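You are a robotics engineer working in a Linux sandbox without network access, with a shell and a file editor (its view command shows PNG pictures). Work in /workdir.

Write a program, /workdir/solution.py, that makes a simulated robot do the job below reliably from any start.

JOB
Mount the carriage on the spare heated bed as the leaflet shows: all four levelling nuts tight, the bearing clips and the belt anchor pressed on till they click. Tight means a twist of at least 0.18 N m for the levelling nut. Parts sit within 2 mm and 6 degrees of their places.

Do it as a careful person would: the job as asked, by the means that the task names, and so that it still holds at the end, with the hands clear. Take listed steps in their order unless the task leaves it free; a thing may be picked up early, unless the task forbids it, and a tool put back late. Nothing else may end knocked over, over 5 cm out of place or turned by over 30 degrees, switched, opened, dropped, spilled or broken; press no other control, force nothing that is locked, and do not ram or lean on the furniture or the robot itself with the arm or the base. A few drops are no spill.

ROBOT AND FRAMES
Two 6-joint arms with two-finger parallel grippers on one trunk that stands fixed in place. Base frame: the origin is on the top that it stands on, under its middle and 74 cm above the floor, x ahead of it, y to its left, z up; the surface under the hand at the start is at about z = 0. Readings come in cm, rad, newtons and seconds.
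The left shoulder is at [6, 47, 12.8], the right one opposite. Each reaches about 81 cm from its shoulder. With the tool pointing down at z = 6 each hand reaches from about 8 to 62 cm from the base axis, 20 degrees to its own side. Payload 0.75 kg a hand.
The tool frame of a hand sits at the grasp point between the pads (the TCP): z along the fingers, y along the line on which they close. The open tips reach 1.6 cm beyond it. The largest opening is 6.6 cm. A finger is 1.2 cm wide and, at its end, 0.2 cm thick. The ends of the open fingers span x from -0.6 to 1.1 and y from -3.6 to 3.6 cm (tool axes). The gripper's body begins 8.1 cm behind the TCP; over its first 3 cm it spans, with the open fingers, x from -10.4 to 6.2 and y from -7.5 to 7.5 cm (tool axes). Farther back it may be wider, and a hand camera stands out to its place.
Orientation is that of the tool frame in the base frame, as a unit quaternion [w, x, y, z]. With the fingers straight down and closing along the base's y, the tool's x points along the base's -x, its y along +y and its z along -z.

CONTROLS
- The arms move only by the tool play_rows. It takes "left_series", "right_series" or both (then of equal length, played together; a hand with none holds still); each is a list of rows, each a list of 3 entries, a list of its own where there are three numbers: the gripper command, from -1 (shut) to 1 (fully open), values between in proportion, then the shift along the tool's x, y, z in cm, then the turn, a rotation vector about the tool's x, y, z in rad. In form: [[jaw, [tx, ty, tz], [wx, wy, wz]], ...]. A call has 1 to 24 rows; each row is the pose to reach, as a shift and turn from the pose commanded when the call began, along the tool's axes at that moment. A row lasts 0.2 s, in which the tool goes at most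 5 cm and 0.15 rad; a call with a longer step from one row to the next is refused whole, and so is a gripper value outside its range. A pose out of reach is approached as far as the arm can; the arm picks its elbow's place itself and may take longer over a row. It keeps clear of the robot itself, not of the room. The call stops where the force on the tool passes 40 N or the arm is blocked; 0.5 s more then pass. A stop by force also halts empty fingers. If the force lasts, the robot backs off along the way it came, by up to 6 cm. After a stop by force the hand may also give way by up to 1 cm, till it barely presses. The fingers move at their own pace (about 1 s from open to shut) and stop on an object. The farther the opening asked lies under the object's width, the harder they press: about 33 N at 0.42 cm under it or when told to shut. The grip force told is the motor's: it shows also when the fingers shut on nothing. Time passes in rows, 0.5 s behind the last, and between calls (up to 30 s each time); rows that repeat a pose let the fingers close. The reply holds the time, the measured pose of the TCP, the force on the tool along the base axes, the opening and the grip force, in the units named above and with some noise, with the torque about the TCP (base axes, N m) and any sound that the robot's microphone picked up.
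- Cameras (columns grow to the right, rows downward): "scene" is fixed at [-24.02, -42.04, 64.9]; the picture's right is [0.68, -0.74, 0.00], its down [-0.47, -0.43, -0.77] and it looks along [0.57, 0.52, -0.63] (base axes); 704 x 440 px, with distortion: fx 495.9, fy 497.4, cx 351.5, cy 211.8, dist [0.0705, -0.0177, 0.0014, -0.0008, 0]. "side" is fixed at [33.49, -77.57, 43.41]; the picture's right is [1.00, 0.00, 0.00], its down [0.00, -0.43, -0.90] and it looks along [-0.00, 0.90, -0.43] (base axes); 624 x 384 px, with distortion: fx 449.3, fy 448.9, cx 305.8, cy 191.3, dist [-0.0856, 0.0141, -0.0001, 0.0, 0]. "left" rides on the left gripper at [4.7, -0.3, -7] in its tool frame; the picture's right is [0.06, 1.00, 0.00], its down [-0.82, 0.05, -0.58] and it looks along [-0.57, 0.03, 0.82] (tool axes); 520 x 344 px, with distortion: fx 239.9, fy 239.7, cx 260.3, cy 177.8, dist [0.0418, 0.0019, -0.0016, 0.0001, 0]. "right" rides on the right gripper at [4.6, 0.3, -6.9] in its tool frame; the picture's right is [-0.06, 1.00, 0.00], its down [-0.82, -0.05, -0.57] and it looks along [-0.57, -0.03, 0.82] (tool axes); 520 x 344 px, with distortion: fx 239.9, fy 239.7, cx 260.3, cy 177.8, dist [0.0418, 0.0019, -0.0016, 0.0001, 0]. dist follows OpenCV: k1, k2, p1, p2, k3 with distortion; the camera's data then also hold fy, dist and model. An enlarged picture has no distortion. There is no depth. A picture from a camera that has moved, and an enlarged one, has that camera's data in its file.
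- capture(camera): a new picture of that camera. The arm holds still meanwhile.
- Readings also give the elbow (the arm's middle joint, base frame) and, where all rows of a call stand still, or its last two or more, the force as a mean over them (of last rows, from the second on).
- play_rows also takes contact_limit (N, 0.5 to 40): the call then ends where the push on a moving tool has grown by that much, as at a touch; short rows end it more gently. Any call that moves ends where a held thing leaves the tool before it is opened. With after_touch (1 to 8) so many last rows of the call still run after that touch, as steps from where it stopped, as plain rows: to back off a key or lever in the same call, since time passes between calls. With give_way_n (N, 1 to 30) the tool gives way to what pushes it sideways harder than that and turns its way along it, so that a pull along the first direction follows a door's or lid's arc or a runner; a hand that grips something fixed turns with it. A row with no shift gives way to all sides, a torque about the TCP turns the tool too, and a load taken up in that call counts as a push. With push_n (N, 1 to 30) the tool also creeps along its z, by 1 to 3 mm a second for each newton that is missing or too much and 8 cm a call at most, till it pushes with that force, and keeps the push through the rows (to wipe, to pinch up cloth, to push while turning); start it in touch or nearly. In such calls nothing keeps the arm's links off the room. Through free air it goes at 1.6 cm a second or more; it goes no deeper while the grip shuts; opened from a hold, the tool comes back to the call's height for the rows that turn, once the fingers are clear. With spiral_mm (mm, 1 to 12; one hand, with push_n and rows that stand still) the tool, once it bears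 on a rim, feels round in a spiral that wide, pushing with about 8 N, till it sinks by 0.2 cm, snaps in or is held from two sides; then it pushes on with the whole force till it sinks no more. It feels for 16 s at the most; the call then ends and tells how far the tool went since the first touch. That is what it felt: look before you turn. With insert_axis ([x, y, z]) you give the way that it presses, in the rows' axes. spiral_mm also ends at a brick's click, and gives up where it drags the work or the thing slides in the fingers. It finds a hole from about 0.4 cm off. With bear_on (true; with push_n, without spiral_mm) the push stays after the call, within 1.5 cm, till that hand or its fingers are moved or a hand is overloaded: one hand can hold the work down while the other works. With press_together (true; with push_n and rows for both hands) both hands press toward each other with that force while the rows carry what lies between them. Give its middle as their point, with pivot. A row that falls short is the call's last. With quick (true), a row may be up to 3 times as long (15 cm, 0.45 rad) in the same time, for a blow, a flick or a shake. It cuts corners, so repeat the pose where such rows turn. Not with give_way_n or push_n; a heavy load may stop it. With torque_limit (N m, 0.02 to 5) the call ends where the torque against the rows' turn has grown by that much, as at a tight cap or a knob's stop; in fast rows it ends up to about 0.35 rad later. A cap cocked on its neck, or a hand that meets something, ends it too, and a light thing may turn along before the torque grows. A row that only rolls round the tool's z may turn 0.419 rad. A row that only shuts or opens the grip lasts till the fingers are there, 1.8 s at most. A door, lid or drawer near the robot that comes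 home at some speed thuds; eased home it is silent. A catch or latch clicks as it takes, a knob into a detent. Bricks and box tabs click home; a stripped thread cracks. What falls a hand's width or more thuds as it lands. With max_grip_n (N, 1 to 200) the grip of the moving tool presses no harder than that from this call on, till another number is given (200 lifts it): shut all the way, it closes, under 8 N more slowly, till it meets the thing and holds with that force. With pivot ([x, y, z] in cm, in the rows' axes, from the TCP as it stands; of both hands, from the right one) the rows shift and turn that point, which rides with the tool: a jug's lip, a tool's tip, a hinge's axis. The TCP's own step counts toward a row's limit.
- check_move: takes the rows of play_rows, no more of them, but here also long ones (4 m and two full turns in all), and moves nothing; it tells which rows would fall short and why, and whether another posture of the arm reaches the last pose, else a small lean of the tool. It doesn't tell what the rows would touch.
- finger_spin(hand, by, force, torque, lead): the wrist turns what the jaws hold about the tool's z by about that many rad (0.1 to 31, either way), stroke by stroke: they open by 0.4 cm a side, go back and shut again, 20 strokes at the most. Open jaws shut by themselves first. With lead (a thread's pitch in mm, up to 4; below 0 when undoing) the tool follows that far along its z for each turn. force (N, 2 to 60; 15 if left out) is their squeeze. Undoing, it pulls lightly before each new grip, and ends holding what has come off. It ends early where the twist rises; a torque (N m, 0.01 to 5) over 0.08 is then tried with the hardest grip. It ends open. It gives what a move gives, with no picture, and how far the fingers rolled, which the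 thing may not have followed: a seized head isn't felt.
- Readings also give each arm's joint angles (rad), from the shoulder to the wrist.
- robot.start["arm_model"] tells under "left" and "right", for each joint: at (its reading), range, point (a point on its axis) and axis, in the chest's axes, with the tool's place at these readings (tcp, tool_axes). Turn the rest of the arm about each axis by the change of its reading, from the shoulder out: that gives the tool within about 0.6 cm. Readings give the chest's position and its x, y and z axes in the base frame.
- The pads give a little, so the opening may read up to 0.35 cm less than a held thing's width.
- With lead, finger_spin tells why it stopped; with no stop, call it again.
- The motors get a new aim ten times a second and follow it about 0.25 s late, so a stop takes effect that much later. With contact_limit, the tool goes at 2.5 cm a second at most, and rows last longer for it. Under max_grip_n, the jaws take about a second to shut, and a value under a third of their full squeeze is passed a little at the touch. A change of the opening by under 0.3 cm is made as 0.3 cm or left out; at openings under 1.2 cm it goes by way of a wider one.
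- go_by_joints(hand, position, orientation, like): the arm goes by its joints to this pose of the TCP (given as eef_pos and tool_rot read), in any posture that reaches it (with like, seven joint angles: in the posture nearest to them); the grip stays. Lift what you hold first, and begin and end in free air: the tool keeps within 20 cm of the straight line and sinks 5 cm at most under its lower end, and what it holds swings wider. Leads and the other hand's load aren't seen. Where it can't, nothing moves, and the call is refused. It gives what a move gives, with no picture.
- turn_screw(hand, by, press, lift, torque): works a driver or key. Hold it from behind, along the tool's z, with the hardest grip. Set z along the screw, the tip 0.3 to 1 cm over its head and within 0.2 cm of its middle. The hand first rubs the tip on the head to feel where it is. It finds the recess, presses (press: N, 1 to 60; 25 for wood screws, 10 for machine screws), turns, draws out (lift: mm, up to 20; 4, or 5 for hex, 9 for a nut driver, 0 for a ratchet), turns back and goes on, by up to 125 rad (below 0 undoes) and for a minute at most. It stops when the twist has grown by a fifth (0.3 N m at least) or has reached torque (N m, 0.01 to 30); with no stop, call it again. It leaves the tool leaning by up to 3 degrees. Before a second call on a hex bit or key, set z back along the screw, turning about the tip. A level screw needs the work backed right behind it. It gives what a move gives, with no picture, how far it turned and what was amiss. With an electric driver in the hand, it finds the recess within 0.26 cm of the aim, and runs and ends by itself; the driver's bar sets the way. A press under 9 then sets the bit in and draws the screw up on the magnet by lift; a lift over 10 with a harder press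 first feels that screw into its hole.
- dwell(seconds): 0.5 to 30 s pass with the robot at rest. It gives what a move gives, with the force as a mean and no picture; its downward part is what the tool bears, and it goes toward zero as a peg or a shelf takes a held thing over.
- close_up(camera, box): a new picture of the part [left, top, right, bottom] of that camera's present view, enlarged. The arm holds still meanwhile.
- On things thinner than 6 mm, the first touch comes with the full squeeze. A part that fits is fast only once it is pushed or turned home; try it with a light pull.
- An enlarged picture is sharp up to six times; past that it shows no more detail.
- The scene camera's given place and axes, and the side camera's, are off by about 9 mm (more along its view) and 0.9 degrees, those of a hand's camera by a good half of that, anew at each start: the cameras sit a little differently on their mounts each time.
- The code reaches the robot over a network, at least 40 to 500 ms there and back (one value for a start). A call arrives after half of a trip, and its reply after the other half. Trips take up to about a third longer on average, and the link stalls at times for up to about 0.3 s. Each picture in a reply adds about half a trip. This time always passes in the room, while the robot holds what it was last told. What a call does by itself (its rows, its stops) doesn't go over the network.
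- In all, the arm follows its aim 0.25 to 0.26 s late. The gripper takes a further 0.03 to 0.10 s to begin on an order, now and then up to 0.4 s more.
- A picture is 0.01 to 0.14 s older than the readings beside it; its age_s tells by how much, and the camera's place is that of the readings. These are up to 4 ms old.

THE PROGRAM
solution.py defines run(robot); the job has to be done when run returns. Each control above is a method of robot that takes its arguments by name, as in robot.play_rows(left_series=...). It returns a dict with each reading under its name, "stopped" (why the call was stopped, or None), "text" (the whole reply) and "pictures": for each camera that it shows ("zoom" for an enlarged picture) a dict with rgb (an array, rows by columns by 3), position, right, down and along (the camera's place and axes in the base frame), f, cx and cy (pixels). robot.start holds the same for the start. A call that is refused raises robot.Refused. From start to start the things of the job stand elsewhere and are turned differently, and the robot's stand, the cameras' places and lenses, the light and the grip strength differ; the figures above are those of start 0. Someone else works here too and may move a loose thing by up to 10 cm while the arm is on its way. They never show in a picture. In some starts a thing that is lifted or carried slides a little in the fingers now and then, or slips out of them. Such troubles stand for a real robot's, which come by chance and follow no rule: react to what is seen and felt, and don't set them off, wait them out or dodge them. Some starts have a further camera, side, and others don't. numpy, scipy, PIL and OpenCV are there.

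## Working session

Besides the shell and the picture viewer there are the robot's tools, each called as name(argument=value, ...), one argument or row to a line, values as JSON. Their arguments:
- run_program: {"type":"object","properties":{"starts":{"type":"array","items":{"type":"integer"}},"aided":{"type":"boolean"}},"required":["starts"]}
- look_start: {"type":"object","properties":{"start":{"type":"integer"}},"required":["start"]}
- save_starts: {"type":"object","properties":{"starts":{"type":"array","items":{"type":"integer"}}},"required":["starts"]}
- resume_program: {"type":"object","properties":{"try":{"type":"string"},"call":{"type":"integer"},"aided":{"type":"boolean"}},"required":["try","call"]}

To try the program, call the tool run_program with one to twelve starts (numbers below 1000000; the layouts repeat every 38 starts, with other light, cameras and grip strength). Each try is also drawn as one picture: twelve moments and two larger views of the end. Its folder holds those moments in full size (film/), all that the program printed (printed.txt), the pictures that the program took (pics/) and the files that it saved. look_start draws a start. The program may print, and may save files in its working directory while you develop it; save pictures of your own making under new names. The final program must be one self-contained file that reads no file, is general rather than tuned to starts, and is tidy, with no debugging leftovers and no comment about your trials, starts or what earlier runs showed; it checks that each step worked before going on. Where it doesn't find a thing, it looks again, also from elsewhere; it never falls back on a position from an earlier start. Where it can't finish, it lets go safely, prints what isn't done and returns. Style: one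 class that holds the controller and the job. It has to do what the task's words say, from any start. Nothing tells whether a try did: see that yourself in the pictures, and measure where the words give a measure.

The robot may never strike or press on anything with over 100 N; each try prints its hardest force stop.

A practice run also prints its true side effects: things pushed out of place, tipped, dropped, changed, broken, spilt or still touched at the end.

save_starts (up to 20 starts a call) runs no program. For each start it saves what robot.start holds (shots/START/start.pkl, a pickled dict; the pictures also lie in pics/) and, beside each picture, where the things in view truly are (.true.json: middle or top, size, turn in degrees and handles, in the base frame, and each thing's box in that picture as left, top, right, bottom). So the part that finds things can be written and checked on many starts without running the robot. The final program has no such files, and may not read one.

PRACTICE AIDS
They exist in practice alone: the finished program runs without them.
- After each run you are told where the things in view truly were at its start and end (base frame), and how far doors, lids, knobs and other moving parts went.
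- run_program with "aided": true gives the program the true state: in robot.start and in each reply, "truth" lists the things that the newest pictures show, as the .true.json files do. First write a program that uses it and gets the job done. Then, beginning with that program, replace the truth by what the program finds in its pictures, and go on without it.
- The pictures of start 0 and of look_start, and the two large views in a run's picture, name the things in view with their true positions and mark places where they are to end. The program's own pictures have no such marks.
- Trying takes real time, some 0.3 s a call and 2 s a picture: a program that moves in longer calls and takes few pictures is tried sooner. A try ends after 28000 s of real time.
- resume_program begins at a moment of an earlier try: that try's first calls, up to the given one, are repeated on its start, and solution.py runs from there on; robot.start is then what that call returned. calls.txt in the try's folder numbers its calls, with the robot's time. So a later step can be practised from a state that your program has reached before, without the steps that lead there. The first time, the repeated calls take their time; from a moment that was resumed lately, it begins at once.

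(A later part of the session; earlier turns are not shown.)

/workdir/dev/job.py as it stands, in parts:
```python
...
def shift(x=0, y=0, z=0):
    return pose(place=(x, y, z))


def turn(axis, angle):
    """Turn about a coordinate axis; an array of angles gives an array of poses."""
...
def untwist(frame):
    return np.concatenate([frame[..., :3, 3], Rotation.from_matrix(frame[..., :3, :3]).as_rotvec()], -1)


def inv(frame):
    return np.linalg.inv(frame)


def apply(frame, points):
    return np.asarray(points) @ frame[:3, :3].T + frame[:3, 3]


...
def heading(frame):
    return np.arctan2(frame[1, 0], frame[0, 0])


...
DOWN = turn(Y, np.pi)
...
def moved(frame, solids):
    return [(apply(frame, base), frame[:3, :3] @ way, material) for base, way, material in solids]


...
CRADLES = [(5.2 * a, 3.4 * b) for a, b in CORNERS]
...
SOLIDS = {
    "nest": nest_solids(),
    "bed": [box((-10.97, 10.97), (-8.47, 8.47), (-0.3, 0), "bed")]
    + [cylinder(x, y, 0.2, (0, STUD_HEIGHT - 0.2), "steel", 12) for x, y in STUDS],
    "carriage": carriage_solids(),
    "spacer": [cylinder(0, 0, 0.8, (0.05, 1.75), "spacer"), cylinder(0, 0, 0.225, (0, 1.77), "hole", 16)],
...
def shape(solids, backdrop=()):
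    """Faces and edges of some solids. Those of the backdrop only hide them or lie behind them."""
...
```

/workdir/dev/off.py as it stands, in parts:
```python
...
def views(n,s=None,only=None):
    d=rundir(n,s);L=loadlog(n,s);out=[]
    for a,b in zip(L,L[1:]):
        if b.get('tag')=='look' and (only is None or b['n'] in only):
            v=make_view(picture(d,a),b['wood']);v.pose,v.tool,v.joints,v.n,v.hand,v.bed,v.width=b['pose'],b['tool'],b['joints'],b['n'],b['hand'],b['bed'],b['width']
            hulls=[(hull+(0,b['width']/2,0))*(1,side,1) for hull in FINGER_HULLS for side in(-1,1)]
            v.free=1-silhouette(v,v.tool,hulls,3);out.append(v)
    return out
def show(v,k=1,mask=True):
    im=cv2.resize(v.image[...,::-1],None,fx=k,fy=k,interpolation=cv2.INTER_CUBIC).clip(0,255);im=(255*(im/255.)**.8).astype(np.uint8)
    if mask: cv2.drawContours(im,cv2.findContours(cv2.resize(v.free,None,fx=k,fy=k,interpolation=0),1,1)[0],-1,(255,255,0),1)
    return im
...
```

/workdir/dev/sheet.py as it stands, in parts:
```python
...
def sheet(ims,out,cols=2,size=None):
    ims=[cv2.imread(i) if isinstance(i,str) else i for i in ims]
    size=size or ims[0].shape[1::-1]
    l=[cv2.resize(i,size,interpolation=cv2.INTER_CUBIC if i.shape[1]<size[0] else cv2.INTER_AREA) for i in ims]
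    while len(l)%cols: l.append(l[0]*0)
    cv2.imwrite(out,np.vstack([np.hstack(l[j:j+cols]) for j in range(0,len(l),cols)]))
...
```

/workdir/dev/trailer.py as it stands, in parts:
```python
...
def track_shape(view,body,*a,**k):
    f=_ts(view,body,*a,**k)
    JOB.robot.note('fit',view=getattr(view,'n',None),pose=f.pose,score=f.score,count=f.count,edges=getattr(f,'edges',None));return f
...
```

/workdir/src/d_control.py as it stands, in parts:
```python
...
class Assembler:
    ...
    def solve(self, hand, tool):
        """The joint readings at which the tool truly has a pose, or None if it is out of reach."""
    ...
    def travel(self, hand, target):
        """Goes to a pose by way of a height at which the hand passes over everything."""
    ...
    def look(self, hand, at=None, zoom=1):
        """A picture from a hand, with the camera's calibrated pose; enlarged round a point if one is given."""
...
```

```bash
cd /workdir; cat src/g_place.py; cat mk.sh dev/trailer.py dev/exp/common.py dev/exp/e3.py dev/exp/e4.py dev/ed.py dev/off.py dev/fs.py
```

```text
    def engage(self, hand, seat):
        """Brings the held part into the mouth of its seat. Gives the seat's pose, or None if it doesn't go in."""
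        held, bias = self.arms[hand].held, np.zeros(3)
        entry = KINDS[held.kind].entry
        place = self.best_turn(hand, held.kind, held.offset, self.bed @ seat)
        seat = inv(self.bed) @ place
        if held.rest is CARRIAGE:
            self.carry_level(hand, place @ shift(z=entry + 2))
        else:
            self.travel(hand, place @ shift(z=entry + 2) @ inv(held.offset))
        work = self.gauge(hand, self.bed)
        self.hover(hand, work @ seat @ shift(z=entry) @ inv(held.offset), 0.8)
        for search in SEARCH:
            work = self.gauge(hand, work)
            goal = shift(*bias + (*search, 0)) @ work @ seat @ shift(z=entry)
            self.trim(hand, held.offset, goal, 0.05, 0.1 if held.rest.round else 0.005)
            stop = self.feel_down(hand, held.offset, goal[2, 3] - 0.45) - 0.45
            self.say('stop %.2f' % stop, untwist(inv(goal) @ self.tool(hand) @ held.offset) * [1, 1, 1, 57, 57, 57])
            if stop < -0.33:
                return work @ seat
            # A false height means a false distance along the camera's ray, and so tells the error sideways.
            ray = goal[:3, 3] - (self.tool(hand) @ self.mount(hand))[:3, 3]
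            bias += ray / ray[2] * np.clip(stop, -0.2, 0.3)
            self.sink(hand, -0.7)
            self.relax(hand)
        return None

    def carry_level(self, hand, goal):
        """Takes the carriage to a pose over the bed, turning it only where its corners have room."""
        offset = self.arms[hand].held.offset
        start = self.tool(hand) @ offset
        if self.tool("right")[1, 3] > -42:
            self.park("right")
        for x, y in (start[:2, 3], (goal[0, 3], start[1, 3]), goal[:2, 3]):
            self.line(hand, shift(x, y, goal[2, 3] + 1.5) @ turn(Z, heading(start)) @ inv(offset))
        self.swing(hand, self.solve(hand, shift(z=1.5) @ goal @ inv(offset)))
        self.line(hand, goal @ inv(offset), speed=6)

    def level_tips(self, hand, low, high):
        """Brings the open fingertips between two heights."""
        for _ in range(4):
            height = apply(self.tool(hand), TIP)[2]
            if low < height < high:
                return
            if height > high:
                self.feel_down(hand, shift(*TIP), high - 0.15, 0.15)
            else:
                self.sink(hand, height - high)
            self.relax(hand)

    def screw_down(self, hand, place):
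        """Turns a nut down its stud, stroke by stroke. Tells whether it has taken the full twist."""
        seated = False
        for _ in range(16):
            self.set_jaws(hand, NUT_OPENING)
            self.level_tips(hand, place[2, 3] + 0.3, place[2, 3] + 0.7)
            self.roll(hand, -ROLL)
            self.set_jaws(hand, 0)
            if not 2.9 < self.width(hand) < 3.6:
                return False
            if seated:
                reply = self.roll(hand, 1.3 - ROLL, 0.06, torque_limit=TWIST)
            else:
                reply = self.roll(hand, ROLL, torque_limit=0.12)
            resists = "torque" in (reply["stopped"] or "")
            self.say('stroke', seated, resists, apply(self.tool(hand), (0, 0, 1.6)) - place[:3, 3], self.joints(hand)[5].round(2), self.width(hand), reply[hand + '_wrist_torque'])
            if seated and resists:
                return True
            seated = resists
        return False

    def mount_part(self, kind, seat):
        hand = self.fetch(kind, seat)
        held = self.arms[hand].held
        place = self.engage(hand, seat)
        if place is None:
            raise RuntimeError(f"a {kind} would not go in")
        if kind in ("spacer", "carriage"):
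            self.line(hand, place @ shift(z=0.5) @ inv(held.offset), speed=4)
        if kind != "spacer":
            self.say('down', self.feel_down(hand, held.offset, place[2, 3] - 0.3) - 0.3)
        self.relax(hand)
        if kind == "nut":
            self.say('tight', self.screw_down(hand, place))
        self.let_go(hand)
        self.mounted.append(Record(kind=kind, rest=held.rest, pose=seat))
#!/bin/bash
cd /workdir; cat src/[a-z]_*.py > dev/job.py; cat dev/job.py dev/trailer.py dev/exp/common.py dev/exp/$1.py > solution.py; python -c "import ast;ast.parse(open('solution.py').read())"; wc -l dev/job.py


import sys; sys.path.insert(0,'/workdir/dev')
import harness, copy, traceback
np.set_printoptions(precision=2,suppress=True,linewidth=200)
RESUME=None
class Dev(Assembler):
    def say(self,*a):
        with open('dev.txt','a') as f: print('[%d %.0fs]'%(self.robot.n,self.state['clock']),*a,file=f)
    def look(self,hand,*a,**k):
        v=super().look(hand,*a,**k);v.n=self.robot.n
        self.robot.note('look',hand=hand,pose=v.pose,tool=v.tool,joints=v.joints,width=self.width(hand),wood=v.wood,bed=self.bed);return v
    def follow(self,hand,path,**k):
        q0=self.joints(hand);c0=self.arms[hand].command.copy();r=super().follow(hand,path,**k);h=self.arms[hand].held
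        self.robot.note('follow',hand=hand,q0=q0,c0=c0,path=np.array(path),q=self.joints(hand),c=self.arms[hand].command.copy(),held=h and h.kind)
        return r
    def call(self,control,**k):
        r=super().call(control,**k)
        x={k:v for k,v in r.items() if v and not k.startswith(('left_','right_','chest','pictures','truth','text','clock','stopped in','stops so','hardest')) and 'joints allow' not in k}
        if x and 'torque grew' not in str(x): self.say('NOTE',control,str(x)[:250])
        return r
    def snapshot(self,name):
        pickle_state={k:v for k,v in vars(self).items() if k not in('robot','state')}
        harness.pickle.dump((self.robot.n,pickle_state),open('snap_%s.pkl'%name,'wb'))
    def restore(self,path):
        n,st=harness.pickle.load(open(path,'rb'));vars(self).update(st)
        for p in self.parts+self.mounted+[a.held for a in self.arms.values()]:
            if p is not None and p.kind=='carriage': p.rest=CARRIAGE
            if p is not None and p.kind in RESTS: p.rest=min(RESTS[p.kind],key=lambda r:np.abs(r.frame[:3,:3]-p.rest.frame[:3,:3]).sum())
        self.robot.n=n
_ts=track_shape
def track_shape(view,body,*a,**k):
    f=_ts(view,body,*a,**k)
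    JOB.robot.note('fit',view=getattr(view,'n',None),pose=f.pose,score=f.score,count=f.count,edges=getattr(f,'edges',None));return f
def run(robot):
    global JOB
    robot=harness.Logged(robot)
    if RESUME: JOB=job=Dev.__new__(Dev);job.robot=robot;job.state=robot.start;job.restore(RESUME)
    else: JOB=job=Dev(robot)
    try: experiment(job)
    except Exception: traceback.print_exc(file=sys.stdout)
    finally:
        robot.save();print('press',job.state.get('hardest press of base, trunk or arm so far'),'stops',job.state.get('stops so far'))
def setup(j):
    for h in SIDE: j.resync(h)
    for h in SIDE: j.park(h)
    j.find_bed();V=[]
    for h in SIDE:
        j.calibrate(h);j.adjust();V+=j.survey(h)
        if h=='left': c=j.find_carriage()
    j.take_stock(V)
    j.say(j.bed[:3,3],j.far_edge[20:160:5]);j.say([(p.kind,*p.pose[:2,3].round(1).tolist()) for p in j.parts])
    j.snapshot('cal')
def experiment(j):
    setup(j)
    for x,y in STUDS: j.mount_part('spacer',shift(x,y));j.say('== spacer done')
    j.snapshot('spacers')
    j.mount_part('carriage',shift(z=PLATE_HEIGHT));j.look('left');j.snapshot('carriage')
RESUME='/workdir/runs/021_start0/snap_carriage.pkl'
def experiment(j):
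    j.robot.n=240
    for x,y in STUDS: j.mount_part('nut',shift(x,y,PLATE_HEIGHT));j.say('== nut done')
    j.snapshot('nuts');print(j.robot.n)
    j.mount_part('bearing',shift(*CRADLES[0],PLATE_HEIGHT));j.look('left',apply(j.bed,(*CRADLES[0],2.5)),2);j.look('right',apply(j.bed,(*CRADLES[0],2.5)),2)
def sub(f,*pairs):
    f='/workdir/src/'+f if '/' not in f else f
    s=open(f).read()
    for a,b in zip(pairs[::2],pairs[1::2]):
        assert a in s,(f,a[:70]);s=s.replace(a,b)
    open(f,'w').write(s)
def between(f,a,b,new):
    f='/workdir/src/'+f if '/' not in f else f
    s=open(f).read();i=s.index(a);j=len(s) if b is None else s.index(b,i+1)
    open(f,'w').write(s[:i]+new+s[j:])
import sys,os,glob,pickle,json; os.chdir('/workdir'); sys.path.insert(0,'/workdir/dev')
from job import *
from sheet import sheet
np.set_printoptions(precision=2,suppress=True,linewidth=200)
def rundir(n,s=None): return glob.glob('/workdir/runs/%03d_start%s*'%(n,'' if s is None else s))[0] if s is None else '/workdir/runs/%03d_start%d'%(n,s)
def loadlog(n,s=None):
    d=rundir(n,s);L=pickle.load(open(d+'/log.pkl','rb'));F=sorted([f for f in glob.glob(d+'/pics/*.png') if not os.path.basename(f).startswith('000')],key=lambda f:int(os.path.basename(f).split('_')[0]))
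    E=[e for e in L if e.get('r',{}).get('pictures')]
    for e,f in zip(E[::-1],F[::-1]): e['file']=f
    return L
def picture(d,e):
    (c,p),=e['r']['pictures'].items();p=dict(p);p['rgb']=cv2.imread(e['file'])[...,::-1];return p
def views(n,s=None,only=None):
    d=rundir(n,s);L=loadlog(n,s);out=[]
    for a,b in zip(L,L[1:]):
        if b.get('tag')=='look' and (only is None or b['n'] in only):
            v=make_view(picture(d,a),b['wood']);v.pose,v.tool,v.joints,v.n,v.hand,v.bed,v.width=b['pose'],b['tool'],b['joints'],b['n'],b['hand'],b['bed'],b['width']
            hulls=[(hull+(0,b['width']/2,0))*(1,side,1) for hull in FINGER_HULLS for side in(-1,1)]
            v.free=1-silhouette(v,v.tool,hulls,3);out.append(v)
    return out
def show(v,k=1,mask=True):
    im=cv2.resize(v.image[...,::-1],None,fx=k,fy=k,interpolation=cv2.INTER_CUBIC).clip(0,255);im=(255*(im/255.)**.8).astype(np.uint8)
    if mask: cv2.drawContours(im,cv2.findContours(cv2.resize(v.free,None,fx=k,fy=k,interpolation=0),1,1)[0],-1,(255,255,0),1)
    return im
def dots(im,v,fit,k):
    if fit.count:
        r=edge_errors(v,fit.pose,fit.edges)
        for p,e in zip(project(v,fit.pose,fit.edges.points),r): cv2.circle(im,tuple(np.round(((p+.5)*k-.5)*16).astype(int)),16,(0,255,0) if abs(e)<max(1,v.focal[0]/500) else (255,0,255),-1,cv2.LINE_AA,4)
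def hueim(v):
    hue_mask(v,'wood');c=np.array([(90,130,170),(120,0,255),(0,0,130),(0,255,255),(0,130,255),(255,0,0),(230,230,230),(0,0,0)],np.uint8)
    return c[v.hues]*v.free[...,None]
def truth(s):
    d={}
    for c in('scene','side','left','right'):
        for t in json.load(open(f'/workdir/shots/{s%38}/pics/000_{c}.true.json'))['things']: d[t['name'],tuple(t['centre'])]=t
    return list(d.values())
def fitsheet(n,s,calls,cols=2,k=1.5,out='/workdir/v/a.png',draw=True):
    L=loadlog(n,s);ims=[]
    for v in views(n,s,calls):
        im=show(v,k,False)
        for e in L:
            if draw and e.get('tag')=='fit' and e['view']==v.n: dots(im,v,Record(**e),k)
        cv2.putText(im,'%d '%v.n+' '.join('%.2f/%d'%(e['score'],e['count']) for e in L if e.get('tag')=='fit' and e['view']==v.n)[:70],(5,20),0,.6,(255,255,255),2)
        ims.append(im)
    sheet(ims,out,cols)
def wire(im,v,frame,solids,k,col=(0,255,0)):
    for base,way,m in solids:
        for ring in (base,base+way):
            P=np.concatenate([np.linspace(a,b,6) for a,b in zip(ring,np.roll(ring,-1,0))])
            cv2.polylines(im,[np.round(((project(v,frame,P)+.5)*k-.5)*16).astype(np.int32)],True,col,1,cv2.LINE_AA,4)
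from off import *
a=sys.argv;n,s=int(a[1]),int(a[2]);calls=[int(x) for x in a[3].split(',')] if len(a)>3 else None
if calls is None: print([(e['n'],e['hand'][0]) for e in loadlog(n,s) if e.get('tag')=='look'])
else: fitsheet(n,s,calls,int(a[4]) if len(a)>4 else 2,float(a[5]) if len(a)>5 else 1.3,draw=len(a)<7)
```

```bash
cd /workdir; cat dev/harness.py dev/sheet.py; ls runs | tail -20; ls v; cd dev; python fs.py 26 0
```

```text
import pickle, time, numpy as np
class Logged:
    def __init__(s,robot):
        s._r=robot;s.start=robot.start;s.Refused=robot.Refused;s.log=[];s.n=0;s.t0=time.time()
    def __getattr__(s,name):
        f=getattr(s._r,name)
        def g(**kw):
            try: r=f(**kw)
            except s.Refused as e:
                s.log.append(dict(n=s.n,name=name,kw=kw,refused=str(e)));raise
            s.n+=1
            rr={k:v for k,v in r.items() if k!='pictures'}
            rr['pictures']={c:{k:v for k,v in p.items() if k!='rgb'} for c,p in r.get('pictures',{}).items()}
            s.log.append(dict(n=s.n,name=name,kw=kw,r=rr,t=time.time()-s.t0));return r
        return g
    def note(s,tag,**kw): s.log.append(dict(n=s.n,name='note',tag=tag,**kw))
    def save(s): pickle.dump(s.log,open('log.pkl','wb'))
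import cv2,numpy as np,sys
def sheet(ims,out,cols=2,size=None):
    ims=[cv2.imread(i) if isinstance(i,str) else i for i in ims]
    size=size or ims[0].shape[1::-1]
    l=[cv2.resize(i,size,interpolation=cv2.INTER_CUBIC if i.shape[1]<size[0] else cv2.INTER_AREA) for i in ims]
    while len(l)%cols: l.append(l[0]*0)
    cv2.imwrite(out,np.vstack([np.hstack(l[j:j+cols]) for j in range(0,len(l),cols)]))
if __name__=='__main__':
    import glob
    d=glob.glob('/workdir/runs/%03d_*'%int(sys.argv[1]))[0]
    ims=[glob.glob(d+'/pics/%03d_*.png'%int(n))[0] for n in sys.argv[3:]]
    sheet(ims,'/workdir/v/a.png',int(sys.argv[2]),(520,344))
008_start14
009_start0
010_start0
011_start0
012_start0
013_start0
014_start0
015_start0
016_start0
017_start0
018_start0
019_start0
020_start0
021_start0
021_start14
022_start0
023_start0
024_start0
025_start0
026_start0
a.png
b.png
sc0.png
sc12.png
sc18.png
sc6.png
[(246, 'r'), (248, 'r'), (259, 'r'), (262, 'r'), (339, 'r'), (341, 'r'), (353, 'r'), (356, 'r'), (362, 'r'), (416, 'r'), (418, 'r'), (443, 'l'), (446, 'l'), (451, 'r'), (454, 'r'), (458, 'r'), (460, 'r'), (487, 'l'), (489, 'l'), (500, 'l'), (503, 'l'), (554, 'l'), (556, 'l'), (558, 'l'), (562, 'l'), (564, 'l'), (570, 'r'), (572, 'r'), (574, 'r'), (576, 'r'), (578, 'r'), (584, 'l'), (586, 'l'), (596, 'l'), (599, 'l'), (608, 'l'), (668, 'r'), (670, 'r'), (683, 'r'), (686, 'r'), (699, 'l'), (700, 'r')]
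```

View /workdir/start0/pics/000_scene.png

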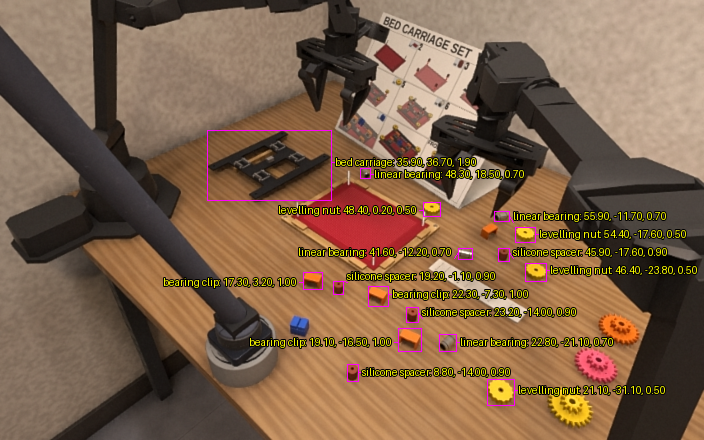

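```bash
cd /workdir; grep -v '  trim\|  feel\|stroke False False' runs/026_start0/dev.txt | cut -c1-220; cd dev; python fs.py 26 0 554,556,558,562,564,570,572,574,576,578,584,586 4 0.9
```

```text
[254 434s] picked nut [ 45.89 -23.72   0.05] [-0.05  0.    1.82] 3.23
[259 443s] gauge 0.53 0.57 [ 0.04  0.16 -0.02  0.18  0.25 -0.03] [-0.06 -0.01  1.84] [-0.23  0.09]
[262 446s] gauge 0.51 0.59 [ 0.04  0.17 -0.03  0.18  0.24 -0.05] [-0.06 -0.01  1.83] [-0.12 -0.13]
[269 456s] stop -0.41 [-0.02 -0.03 -0.41  0.13  0.05  0.09]
[273 460s] down 0.47409824359137326
[321 563s] stroke False True [ 0.01 -0.18  0.28] -2.6 3.26 [-0.28, -0.16, -0.14]
[332 580s] stroke True True [ 0.01 -0.13  0.44] -2.36 3.26 [0.0, -0.13, -0.16]
[332 580s] tight True
[334 583s] == nut done
[348 608s] picked nut [ 53.83 -17.55   0.05] [-0.06 -0.    1.71] 3.23
[353 616s] gauge 0.46 0.78 [ 0.09  0.15  0.06 -0.17  0.23 -0.  ] [-0.04 -0.01  1.74] [-0.2   0.09]
[356 620s] gauge 0.52 0.76 [ 0.05  0.17  0.01 -0.08  0.27 -0.03] [-0.05 -0.01  1.73] [-0.4   0.01]
[359 624s] stop 0.06 [ 0.02  0.09  0.06  0.19 -0.59  1.11]
[362 626s] gauge 0.54 0.75 [ 0.07  0.17  0.02 -0.07  0.23 -0.03] [-0.05 -0.01  1.74] [-0.35 -0.02]
[366 632s] stop -0.40 [-0.03 -0.07 -0.4  -0.32  0.06  0.65]
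[370 637s] down 0.4803003406847893
[404 717s] stroke False True [ 0.02 -0.13  0.64] -2.26 3.2 [-0.04, -0.05, -0.21]
[409 724s] stroke True True [-0.01 -0.08  0.66] -2.47 3.23 [-0.27, 0.07, -0.18]
[409 724s] tight True
[411 728s] == nut done
[425 750s] picked nut [ 20.61 -30.84   0.12] [-0.04  0.    1.88] 3.23
[466 829s] picked nut [47.88  0.29  0.05] [0.06 0.17 1.98] 3.2
[495 880s] picked nut [14.08 -2.39  0.19] [-0.18  0.04  1.57] 3.26
[500 888s] gauge 0.45 0.46 [-0.01  0.11 -0.    0.03  0.03 -0.46] [-0.16 -0.01  1.59] [0.56 0.63]
[503 892s] gauge 0.44 0.48 [-0.04  0.07 -0.08  0.25 -0.06 -0.24] [-0.16 -0.01  1.6 ] [0.56 0.78]
[509 900s] stop -0.51 [-0.04  0.06 -0.51  0.24 -0.3  -0.19]
[513 905s] down 0.4580222168406574
[543 988s] stroke False True [-0.09  0.1   0.56] -2.62 3.26 [0.22, 0.11, -0.12]
[548 999s] stroke True True [0.02 0.12 0.58] 2.22 3.26 [0.14, -0.08, -0.16]
[548 999s] tight True
[550 1002s] == nut done
[590 1087s] picked nut [ 14.32 -10.17   0.17] [-0.02 -0.07  1.65] 3.26
[596 1098s] gauge 0.43 0.67 [-0.06 -0.06 -0.08 -0.29  0.32  0.24] [0.04 0.01 1.64] [ 0.52 -0.59]
[599 1101s] gauge 0.43 0.61 [-0.13 -0.07 -0.05 -0.5   0.74 -0.04] [0.05 0.01 1.62] [ 0.3  -1.03]
[605 1110s] stop 0.33 [ 0.13 -0.18  0.33  0.03 -0.27  0.19]
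[608 1112s] gauge 0.43 0.72 [-0.11 -0.12 -0.11 -0.48  0.23  0.08] [0.05 0.01 1.62] [ 0.49 -1.05]
[614 1121s] stop -0.52 [-0.05  0.08 -0.52  1.11  0.9   0.32]
[618 1126s] down 0.7142920679686091
[655 1210s] stroke False True [-0.15  0.12  0.67] 2.41 3.2 [-0.09, 0.33, -0.13]
[660 1219s] stroke True True [-0.12  0.15  0.69] 2.33 3.26 [-0.05, -0.05, -0.13]
[660 1219s] tight True
[662 1222s] == nut done
[678 1249s] picked bearing [ 41.12 -12.07  -0.04] [0.24 0.22 1.88] 2.28
[683 1257s] gauge 0.92 0.59 [ 0.11  0.09 -0.04 -0.21  0.16  0.  ] [0.24 0.01 1.92] [-9.72  0.45]
[686 1261s] gauge 0.87 0.58 [ 0.18  0.12 -0.03 -0.11 -0.46  0.09] [0.26 0.02 1.93] [-9.63  0.42]
[692 1270s] stop -0.49 [ 0.11 -0.14 -0.49 -0.29 -1.13 -0.2 ]
[695 1274s] down 0.13198453028798457
```

View /workdir/v/a.png

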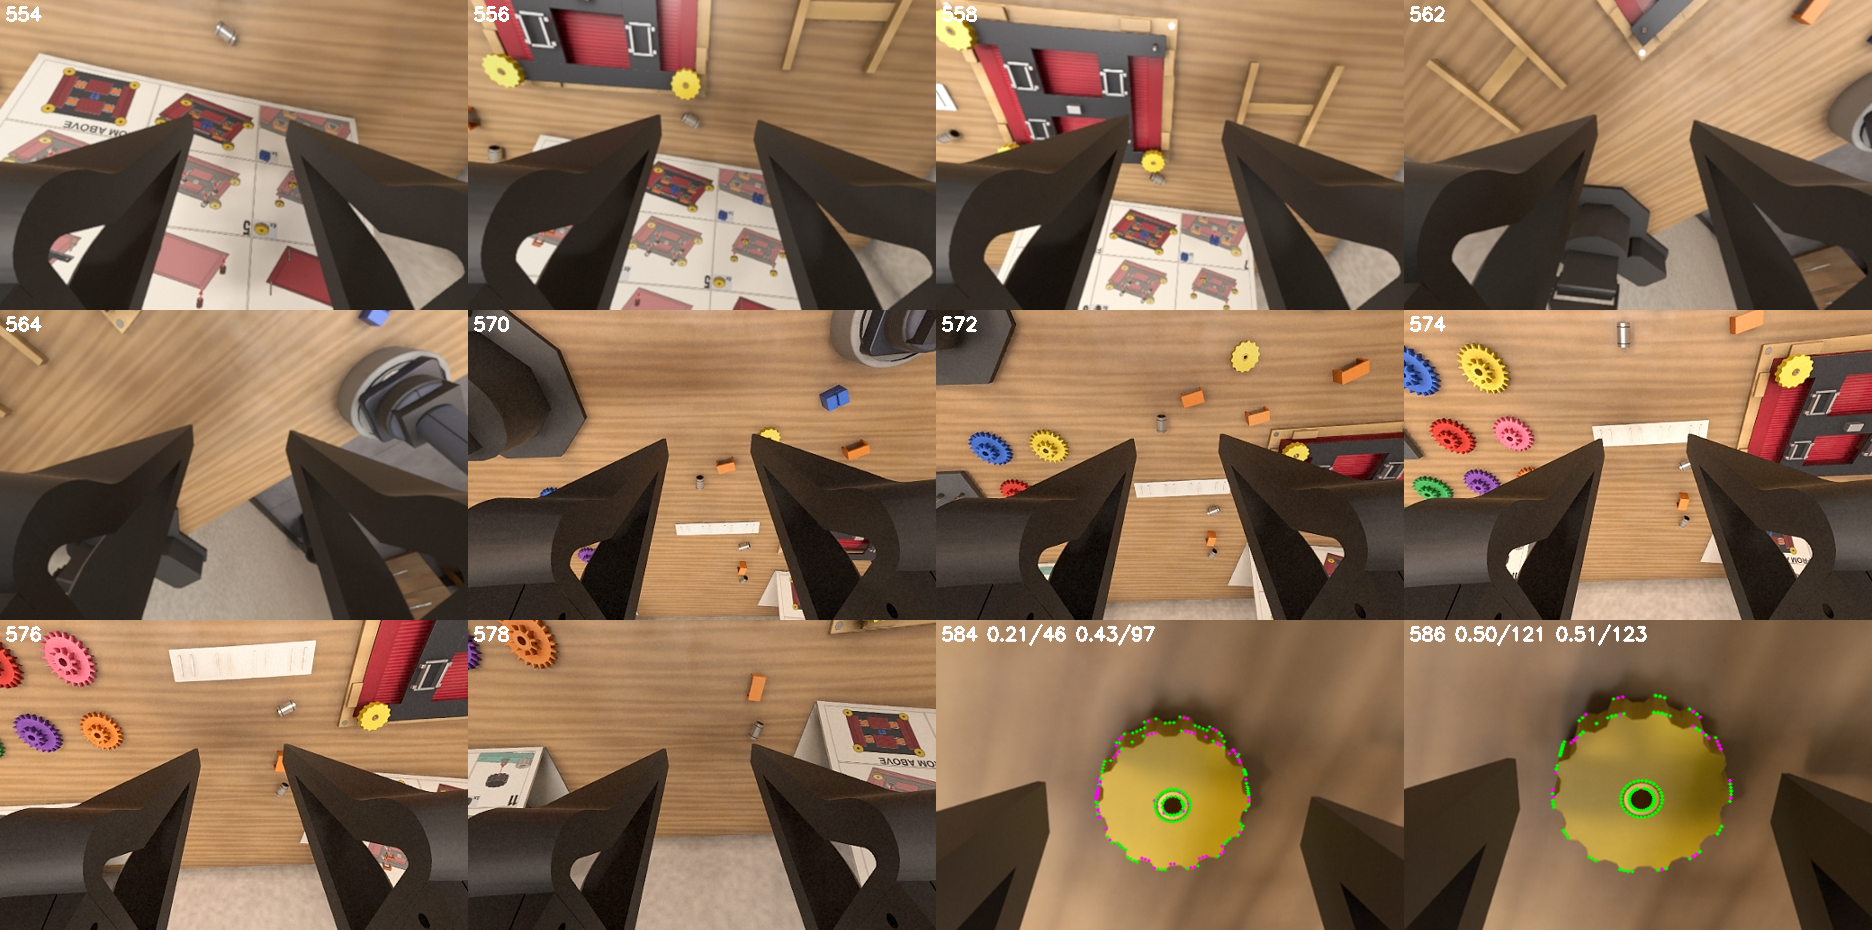

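```bash
cd /workdir/dev; python fs.py 26 0 416,418,443,446,451,454,458,460,487,489,699,700 4 0.9
```

```text
(no output)
```

View /workdir/v/a.png

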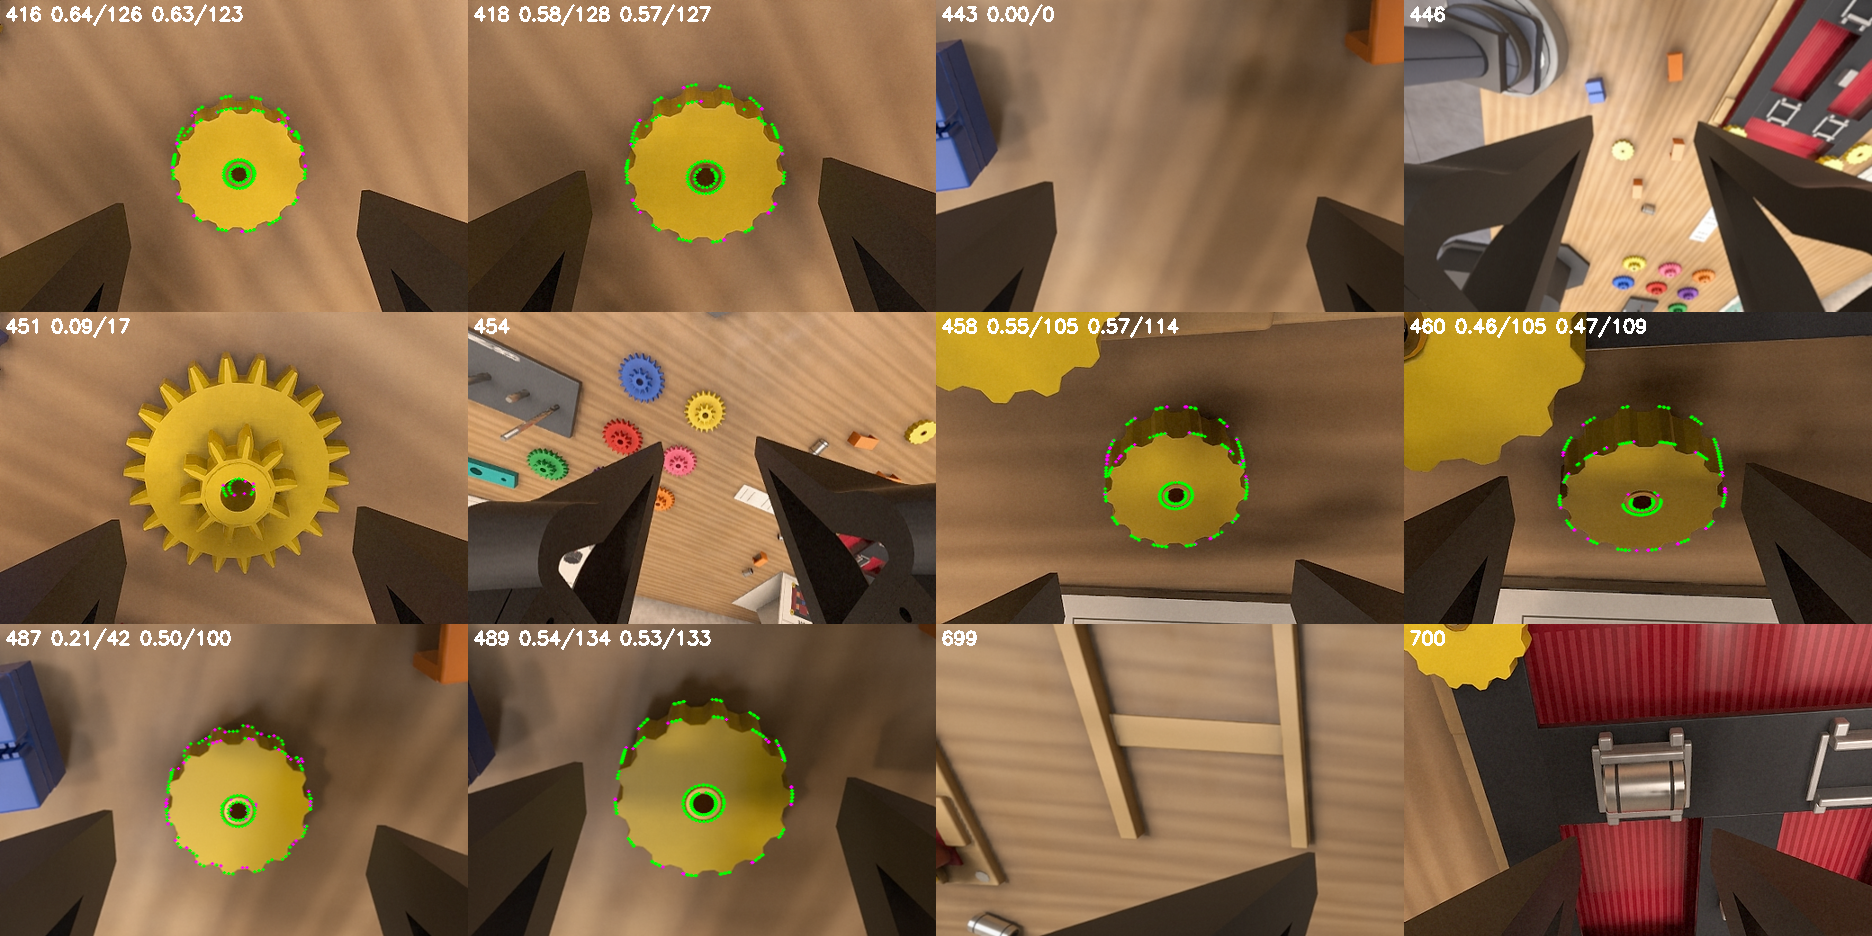

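```bash
cd /workdir; cat > dev/exp/e4.py <<'E'
RESUME='/workdir/runs/026_start0/snap_nuts.pkl'
def experiment(j):
    h='right'
    for c,spin,lean in ((CRADLES[0],0,0),(CRADLES[0],np.pi/2,0),(CRADLES[0],0,0.55),(CRADLES[0],np.pi/2,-0.3),((0,0),0,0),((0,0),np.pi/2,0)):
        p=apply(j.bed,(*c,2.6))
        s=(heading(j.bed)%(np.pi/2)+np.pi/4)%(np.pi/2)-np.pi/4+spin
        t=shift(*p)@turn(Z,s)@turn(Y,lean)@DOWN@shift(z=-4.5)
        if j.solve(h,t) is None: print('no',c,spin,lean);continue
        j.travel(h,t);j.look(h);j.look(h,p,3.5)
E
./mk.sh e4; tail -5 runs/026_start0/calls.txt | cut -c1-150; sed -n 660,664p runs/026_start0/calls.txt | cut -c1-150
```

```text
1434 dev/job.py
696 1275.2 s play_rows
697 1276.5 s play_rows
698 1278.4 s play_rows
699 1278.7 s close_up
700 1279.0 s close_up
660 1218.6 s go_by_joints
661 1219.8 s play_rows
662 1221.7 s play_rows
663 1223.1 s play_rows
664 1226.8 s play_rows
```

resume_program(
  try="026_start0",
  call=662,
)

```text
start 0: the program ran to its end; ended at 1276 s after 8 calls; force stops 1, the hardest at 40 N; side effects: none; picture: runs/027_start0/film.png
truly, at the start (base frame, cm): bed carriage middle [35.9, 36.7, 1.9], turned 180.0 degrees; silicone spacer middle [19.2, -1.1, 0.9], turned 89.0 degrees; linear bearing middle [22.8, -21.1, 0.7], turned 86.0 degrees; silicone spacer middle [45.9, -17.6, 0.9], turned 175.0 degrees; linear bearing middle [41.6, -12.2, 0.7], turned 26.0 degrees; silicone spacer middle [8.8, -14.0, 0.9], turned -115.0 degrees; linear bearing middle [48.3, 18.5, 0.7], turned -29.0 degrees; silicone spacer middle [23.2, -14.0, 0.9], turned -141.0 degrees; linear bearing middle [55.9, -11.7, 0.7], turned 67.0 degrees; levelling nut middle [48.4, 0.2, 0.5], turned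 -101.0 degrees; levelling nut middle [21.1, -31.1, 0.5], turned 8.0 degrees; levelling nut middle [54.4, -17.6, 0.5], turned 127.0 degrees; levelling nut middle [46.4, -23.8, 0.5], turned -53.0 degrees; bearing clip middle [17.3, 3.2, 1.0], turned -65.0 degrees; bearing clip middle [22.3, -7.3, 1.0], turned -76.0 degrees; bearing clip middle [19.1, -16.5, 1.0], turned -76.0 degrees
truly, at the end (base frame, cm): bed carriage middle [34.7, 8.0, 3.5], turned 90.0 degrees; silicone spacer middle [42.3, 17.9, 2.0], turned 112.0 degrees; linear bearing middle [22.8, -21.1, 0.7], turned 86.0 degrees; silicone spacer middle [27.3, -2.1, 2.0], turned -172.0 degrees; linear bearing middle [41.6, -12.2, 0.7], turned 26.0 degrees; silicone spacer middle [42.4, -2.0, 2.0], turned -142.0 degrees; linear bearing middle [48.3, 18.5, 0.7], turned -29.0 degrees; silicone spacer middle [27.2, 18.0, 2.0], turned -128.0 degrees; linear bearing middle [55.9, -11.7, 0.7], turned 67.0 degrees; levelling nut middle [42.3, 18.0, 3.8], turned 1.0 degrees; levelling nut middle [9.1, -7.9, 0.5], turned 37.0 degrees; levelling nut middle [20.0, -0.4, 0.5], turned 19.0 degrees; levelling nut middle [42.3, -2.0, 3.8], turned 11.0 degrees; bearing clip middle [17.3, 3.2, 1.0], turned -65.0 degrees; bearing clip middle [22.3, -7.3, 1.0], turned -76.0 degrees; bearing clip middle [19.1, -16.5, 1.0], turned -76.0 degrees
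no (-5.2, -3.4) 0 0
no (-5.2, -3.4) 1.5707963267948966 0
no (-5.2, -3.4) 0 0.55
no (0, 0) 0 0
no (0, 0) 1.5707963267948966 0
press None stops 1, the hardest at 40 N
```

View /workdir/runs/027_start0/film.png

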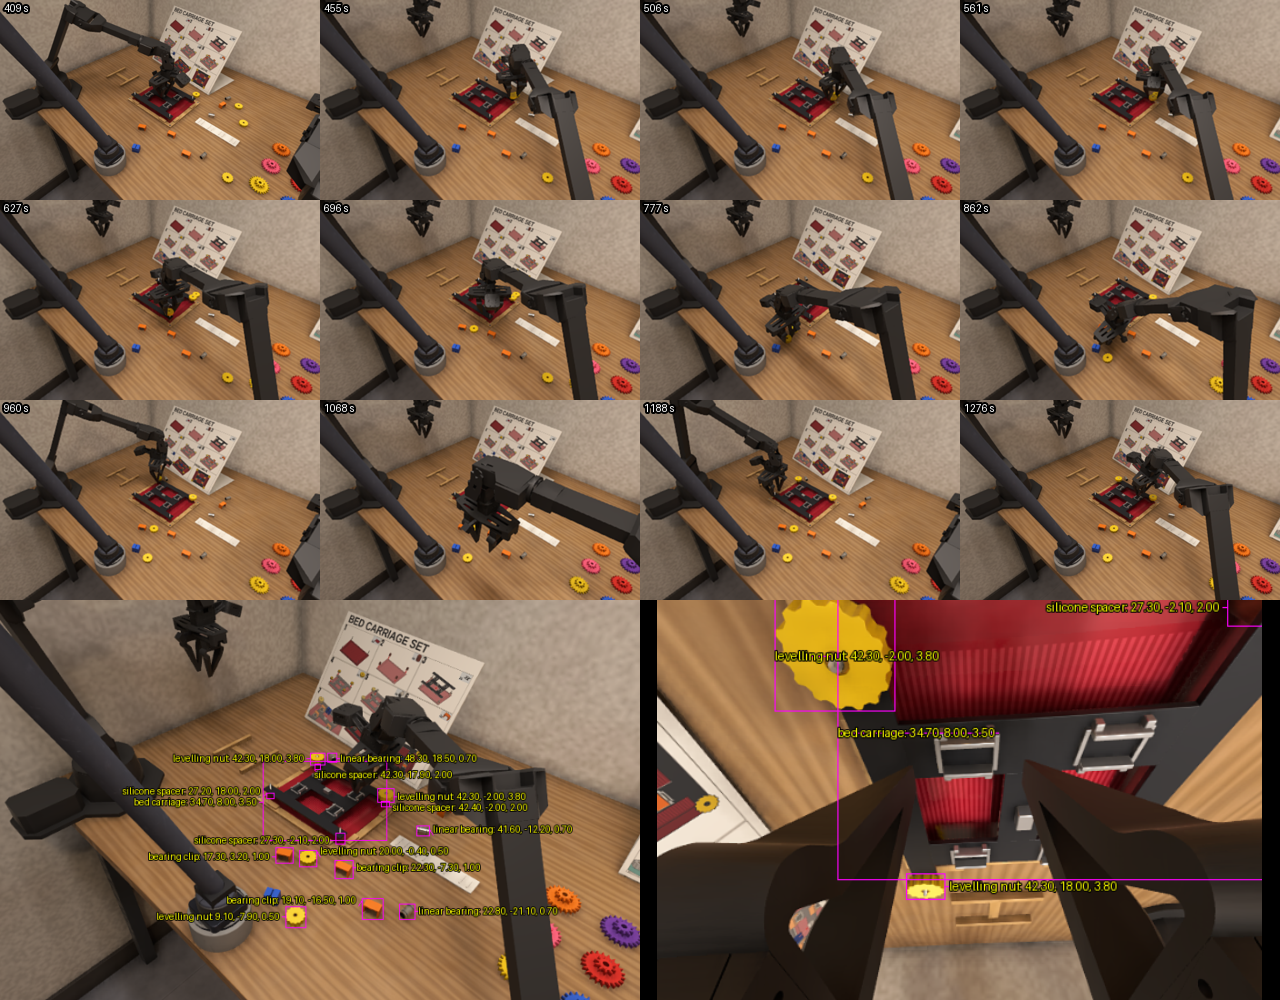

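```bash
cd /workdir; ls runs/027_start0 runs/027_start0/film; diff <(head -662 runs/027_start0/calls.txt) <(head -662 runs/026_start0/calls.txt) | head -8; awk '/^\[42[5-9]|^\[43|^\[44/' runs/026_start0/dev.txt | cut -c1-150
```

```text
runs/027_start0:
calls.txt
film
film.png
log.pkl
pics
printed.txt
solution.py

runs/027_start0/film:
00_409s.png
01_455s.png
02_506s.png
03_561s.png
04_627s.png
05_696s.png
06_777s.png
07_862s.png
08_960s.png
09_1068s.png
10_1188s.png
11_1276s.png
374,662c374,662
< 374 643.5 s play_rows
< 375 647.1 s play_rows
< 376 648.8 s play_rows
< 377 652.5 s play_rows
< 378 654.2 s play_rows
< 379 657.9 s play_rows
< 380 659.6 s play_rows
[425 750s] picked nut [ 20.61 -30.84   0.12] [-0.04  0.    1.88] 3.23
[433 766s]   feel 0.36 0.18 [14.04 -2.06] [0.0, -0.9, 1.5]
[434 767s]   feel 0.31 0.38 [14.04 -2.05] [-0.6, -5.8, 3.7]
```

```bash
cd /workdir; cat > dev/exp/e4.py <<'E'
RESUME='/workdir/runs/021_start0/snap_carriage.pkl'
def experiment(j):
    h='left';j.robot.n=240
    for c,spin,lean in ((CRADLES[3],0,0),(CRADLES[3],np.pi/2,0),(CRADLES[3],0,0.5),(CRADLES[3],np.pi/2,0.5),((0,0),0,0),((0,0),np.pi/2,0)):
        p=apply(j.bed,(*c,2.6))
        s=(heading(j.bed)%(np.pi/2)+np.pi/4)%(np.pi/2)-np.pi/4-spin
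        t=shift(*p)@turn(Z,s)@turn(Y,lean)@DOWN@shift(z=-4.5)
        if j.solve(h,t) is None: print('no',c,spin,lean);continue
        j.travel(h,t);j.look(h);j.look(h,p,3.5)
E
./mk.sh e4
```

```text
1434 dev/job.py
```

resume_program(
  try="021_start0",
  call=240,
)

```text
start 0: the program ran to its end; ended at 465 s after 36 calls; force stops 0; side effects: none; picture: runs/028_start0/film.png
truly, at the start (base frame, cm): bed carriage middle [35.9, 36.7, 1.9], turned 180.0 degrees; silicone spacer middle [19.2, -1.1, 0.9], turned 89.0 degrees; linear bearing middle [22.8, -21.1, 0.7], turned 86.0 degrees; silicone spacer middle [45.9, -17.6, 0.9], turned 175.0 degrees; linear bearing middle [41.6, -12.2, 0.7], turned 26.0 degrees; silicone spacer middle [8.8, -14.0, 0.9], turned -115.0 degrees; linear bearing middle [48.3, 18.5, 0.7], turned -29.0 degrees; silicone spacer middle [23.2, -14.0, 0.9], turned -141.0 degrees; linear bearing middle [55.9, -11.7, 0.7], turned 67.0 degrees; levelling nut middle [48.4, 0.2, 0.5], turned -101.0 degrees; levelling nut middle [21.1, -31.1, 0.5], turned 8.0 degrees; levelling nut middle [54.4, -17.6, 0.5], turned 127.0 degrees; levelling nut middle [46.4, -23.8, 0.5], turned -53.0 degrees; bearing clip middle [17.3, 3.2, 1.0], turned -65.0 degrees; bearing clip middle [22.3, -7.3, 1.0], turned -76.0 degrees; bearing clip middle [19.1, -16.5, 1.0], turned -76.0 degrees
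truly, at the end (base frame, cm): bed carriage middle [34.7, 8.1, 3.6], turned 90.0 degrees; linear bearing middle [22.8, -21.1, 0.7], turned 86.0 degrees; silicone spacer middle [27.3, -2.0, 2.0], turned -172.0 degrees; linear bearing middle [41.6, -12.2, 0.7], turned 26.0 degrees; silicone spacer middle [42.3, -1.9, 2.0], turned -142.0 degrees; silicone spacer middle [27.2, 18.1, 2.0], turned -128.0 degrees; linear bearing middle [55.9, -11.7, 0.7], turned 67.0 degrees; levelling nut middle [48.4, 0.2, 0.5], turned -101.0 degrees; levelling nut middle [21.1, -31.1, 0.5], turned 8.0 degrees; levelling nut middle [54.4, -17.6, 0.5], turned 127.0 degrees; levelling nut middle [46.4, -23.8, 0.5], turned -53.0 degrees; bearing clip middle [17.3, 3.2, 1.0], turned -65.0 degrees; bearing clip middle [22.3, -7.3, 1.0], turned -76.0 degrees; bearing clip middle [19.1, -16.5, 1.0], turned -76.0 degrees; bearing clip middle [49.9, -12.4, 1.0], turned 170.0 degrees; belt anchor middle [9.0, -2.4, 1.1], turned 116.0 degrees
press None stops None
```

```bash
cd /workdir/dev; cat > t1.py <<'E'
from off import *
V=views(28,0);ims=[]
body=shape(SOLIDS['carriage'],moved(shift(z=-2.2),SOLIDS['bed']+SOLIDS['nest']))
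for a,b in zip(V[::2],V[1::2]):
    f=track_shape(a,body,a.bed@shift(z=2.2),(0.3,0.3,0.2,.01,.01,.01),(10,6,3,2))
    print(a.n,f.score,f.count,untwist(inv(a.bed)@f.pose)*[1,1,1,57,57,57])
    im=show(b,1.25,False);ims.append(im)
sheet(ims,'/workdir/v/a.png',3)
E
python t1.py
```

```text
245 0.7518987341772152 297 [ 0.05  0.11  2.26 -0.12  0.13  0.13]
251 0.7774869109947644 297 [ 0.08  0.15  2.21 -0.01 -0.02  0.07]
257 0.7319347319347319 314 [ 0.09  0.17  2.23  0.01 -0.17  0.15]
263 0.8018018018018018 356 [0.08 0.14 2.22 0.15 0.09 0.1 ]
269 0.7486033519553073 268 [0.1  0.09 2.22 0.05 0.05 0.06]
275 0.67 201 [0.06 0.1  2.26 0.18 0.03 0.15]
```

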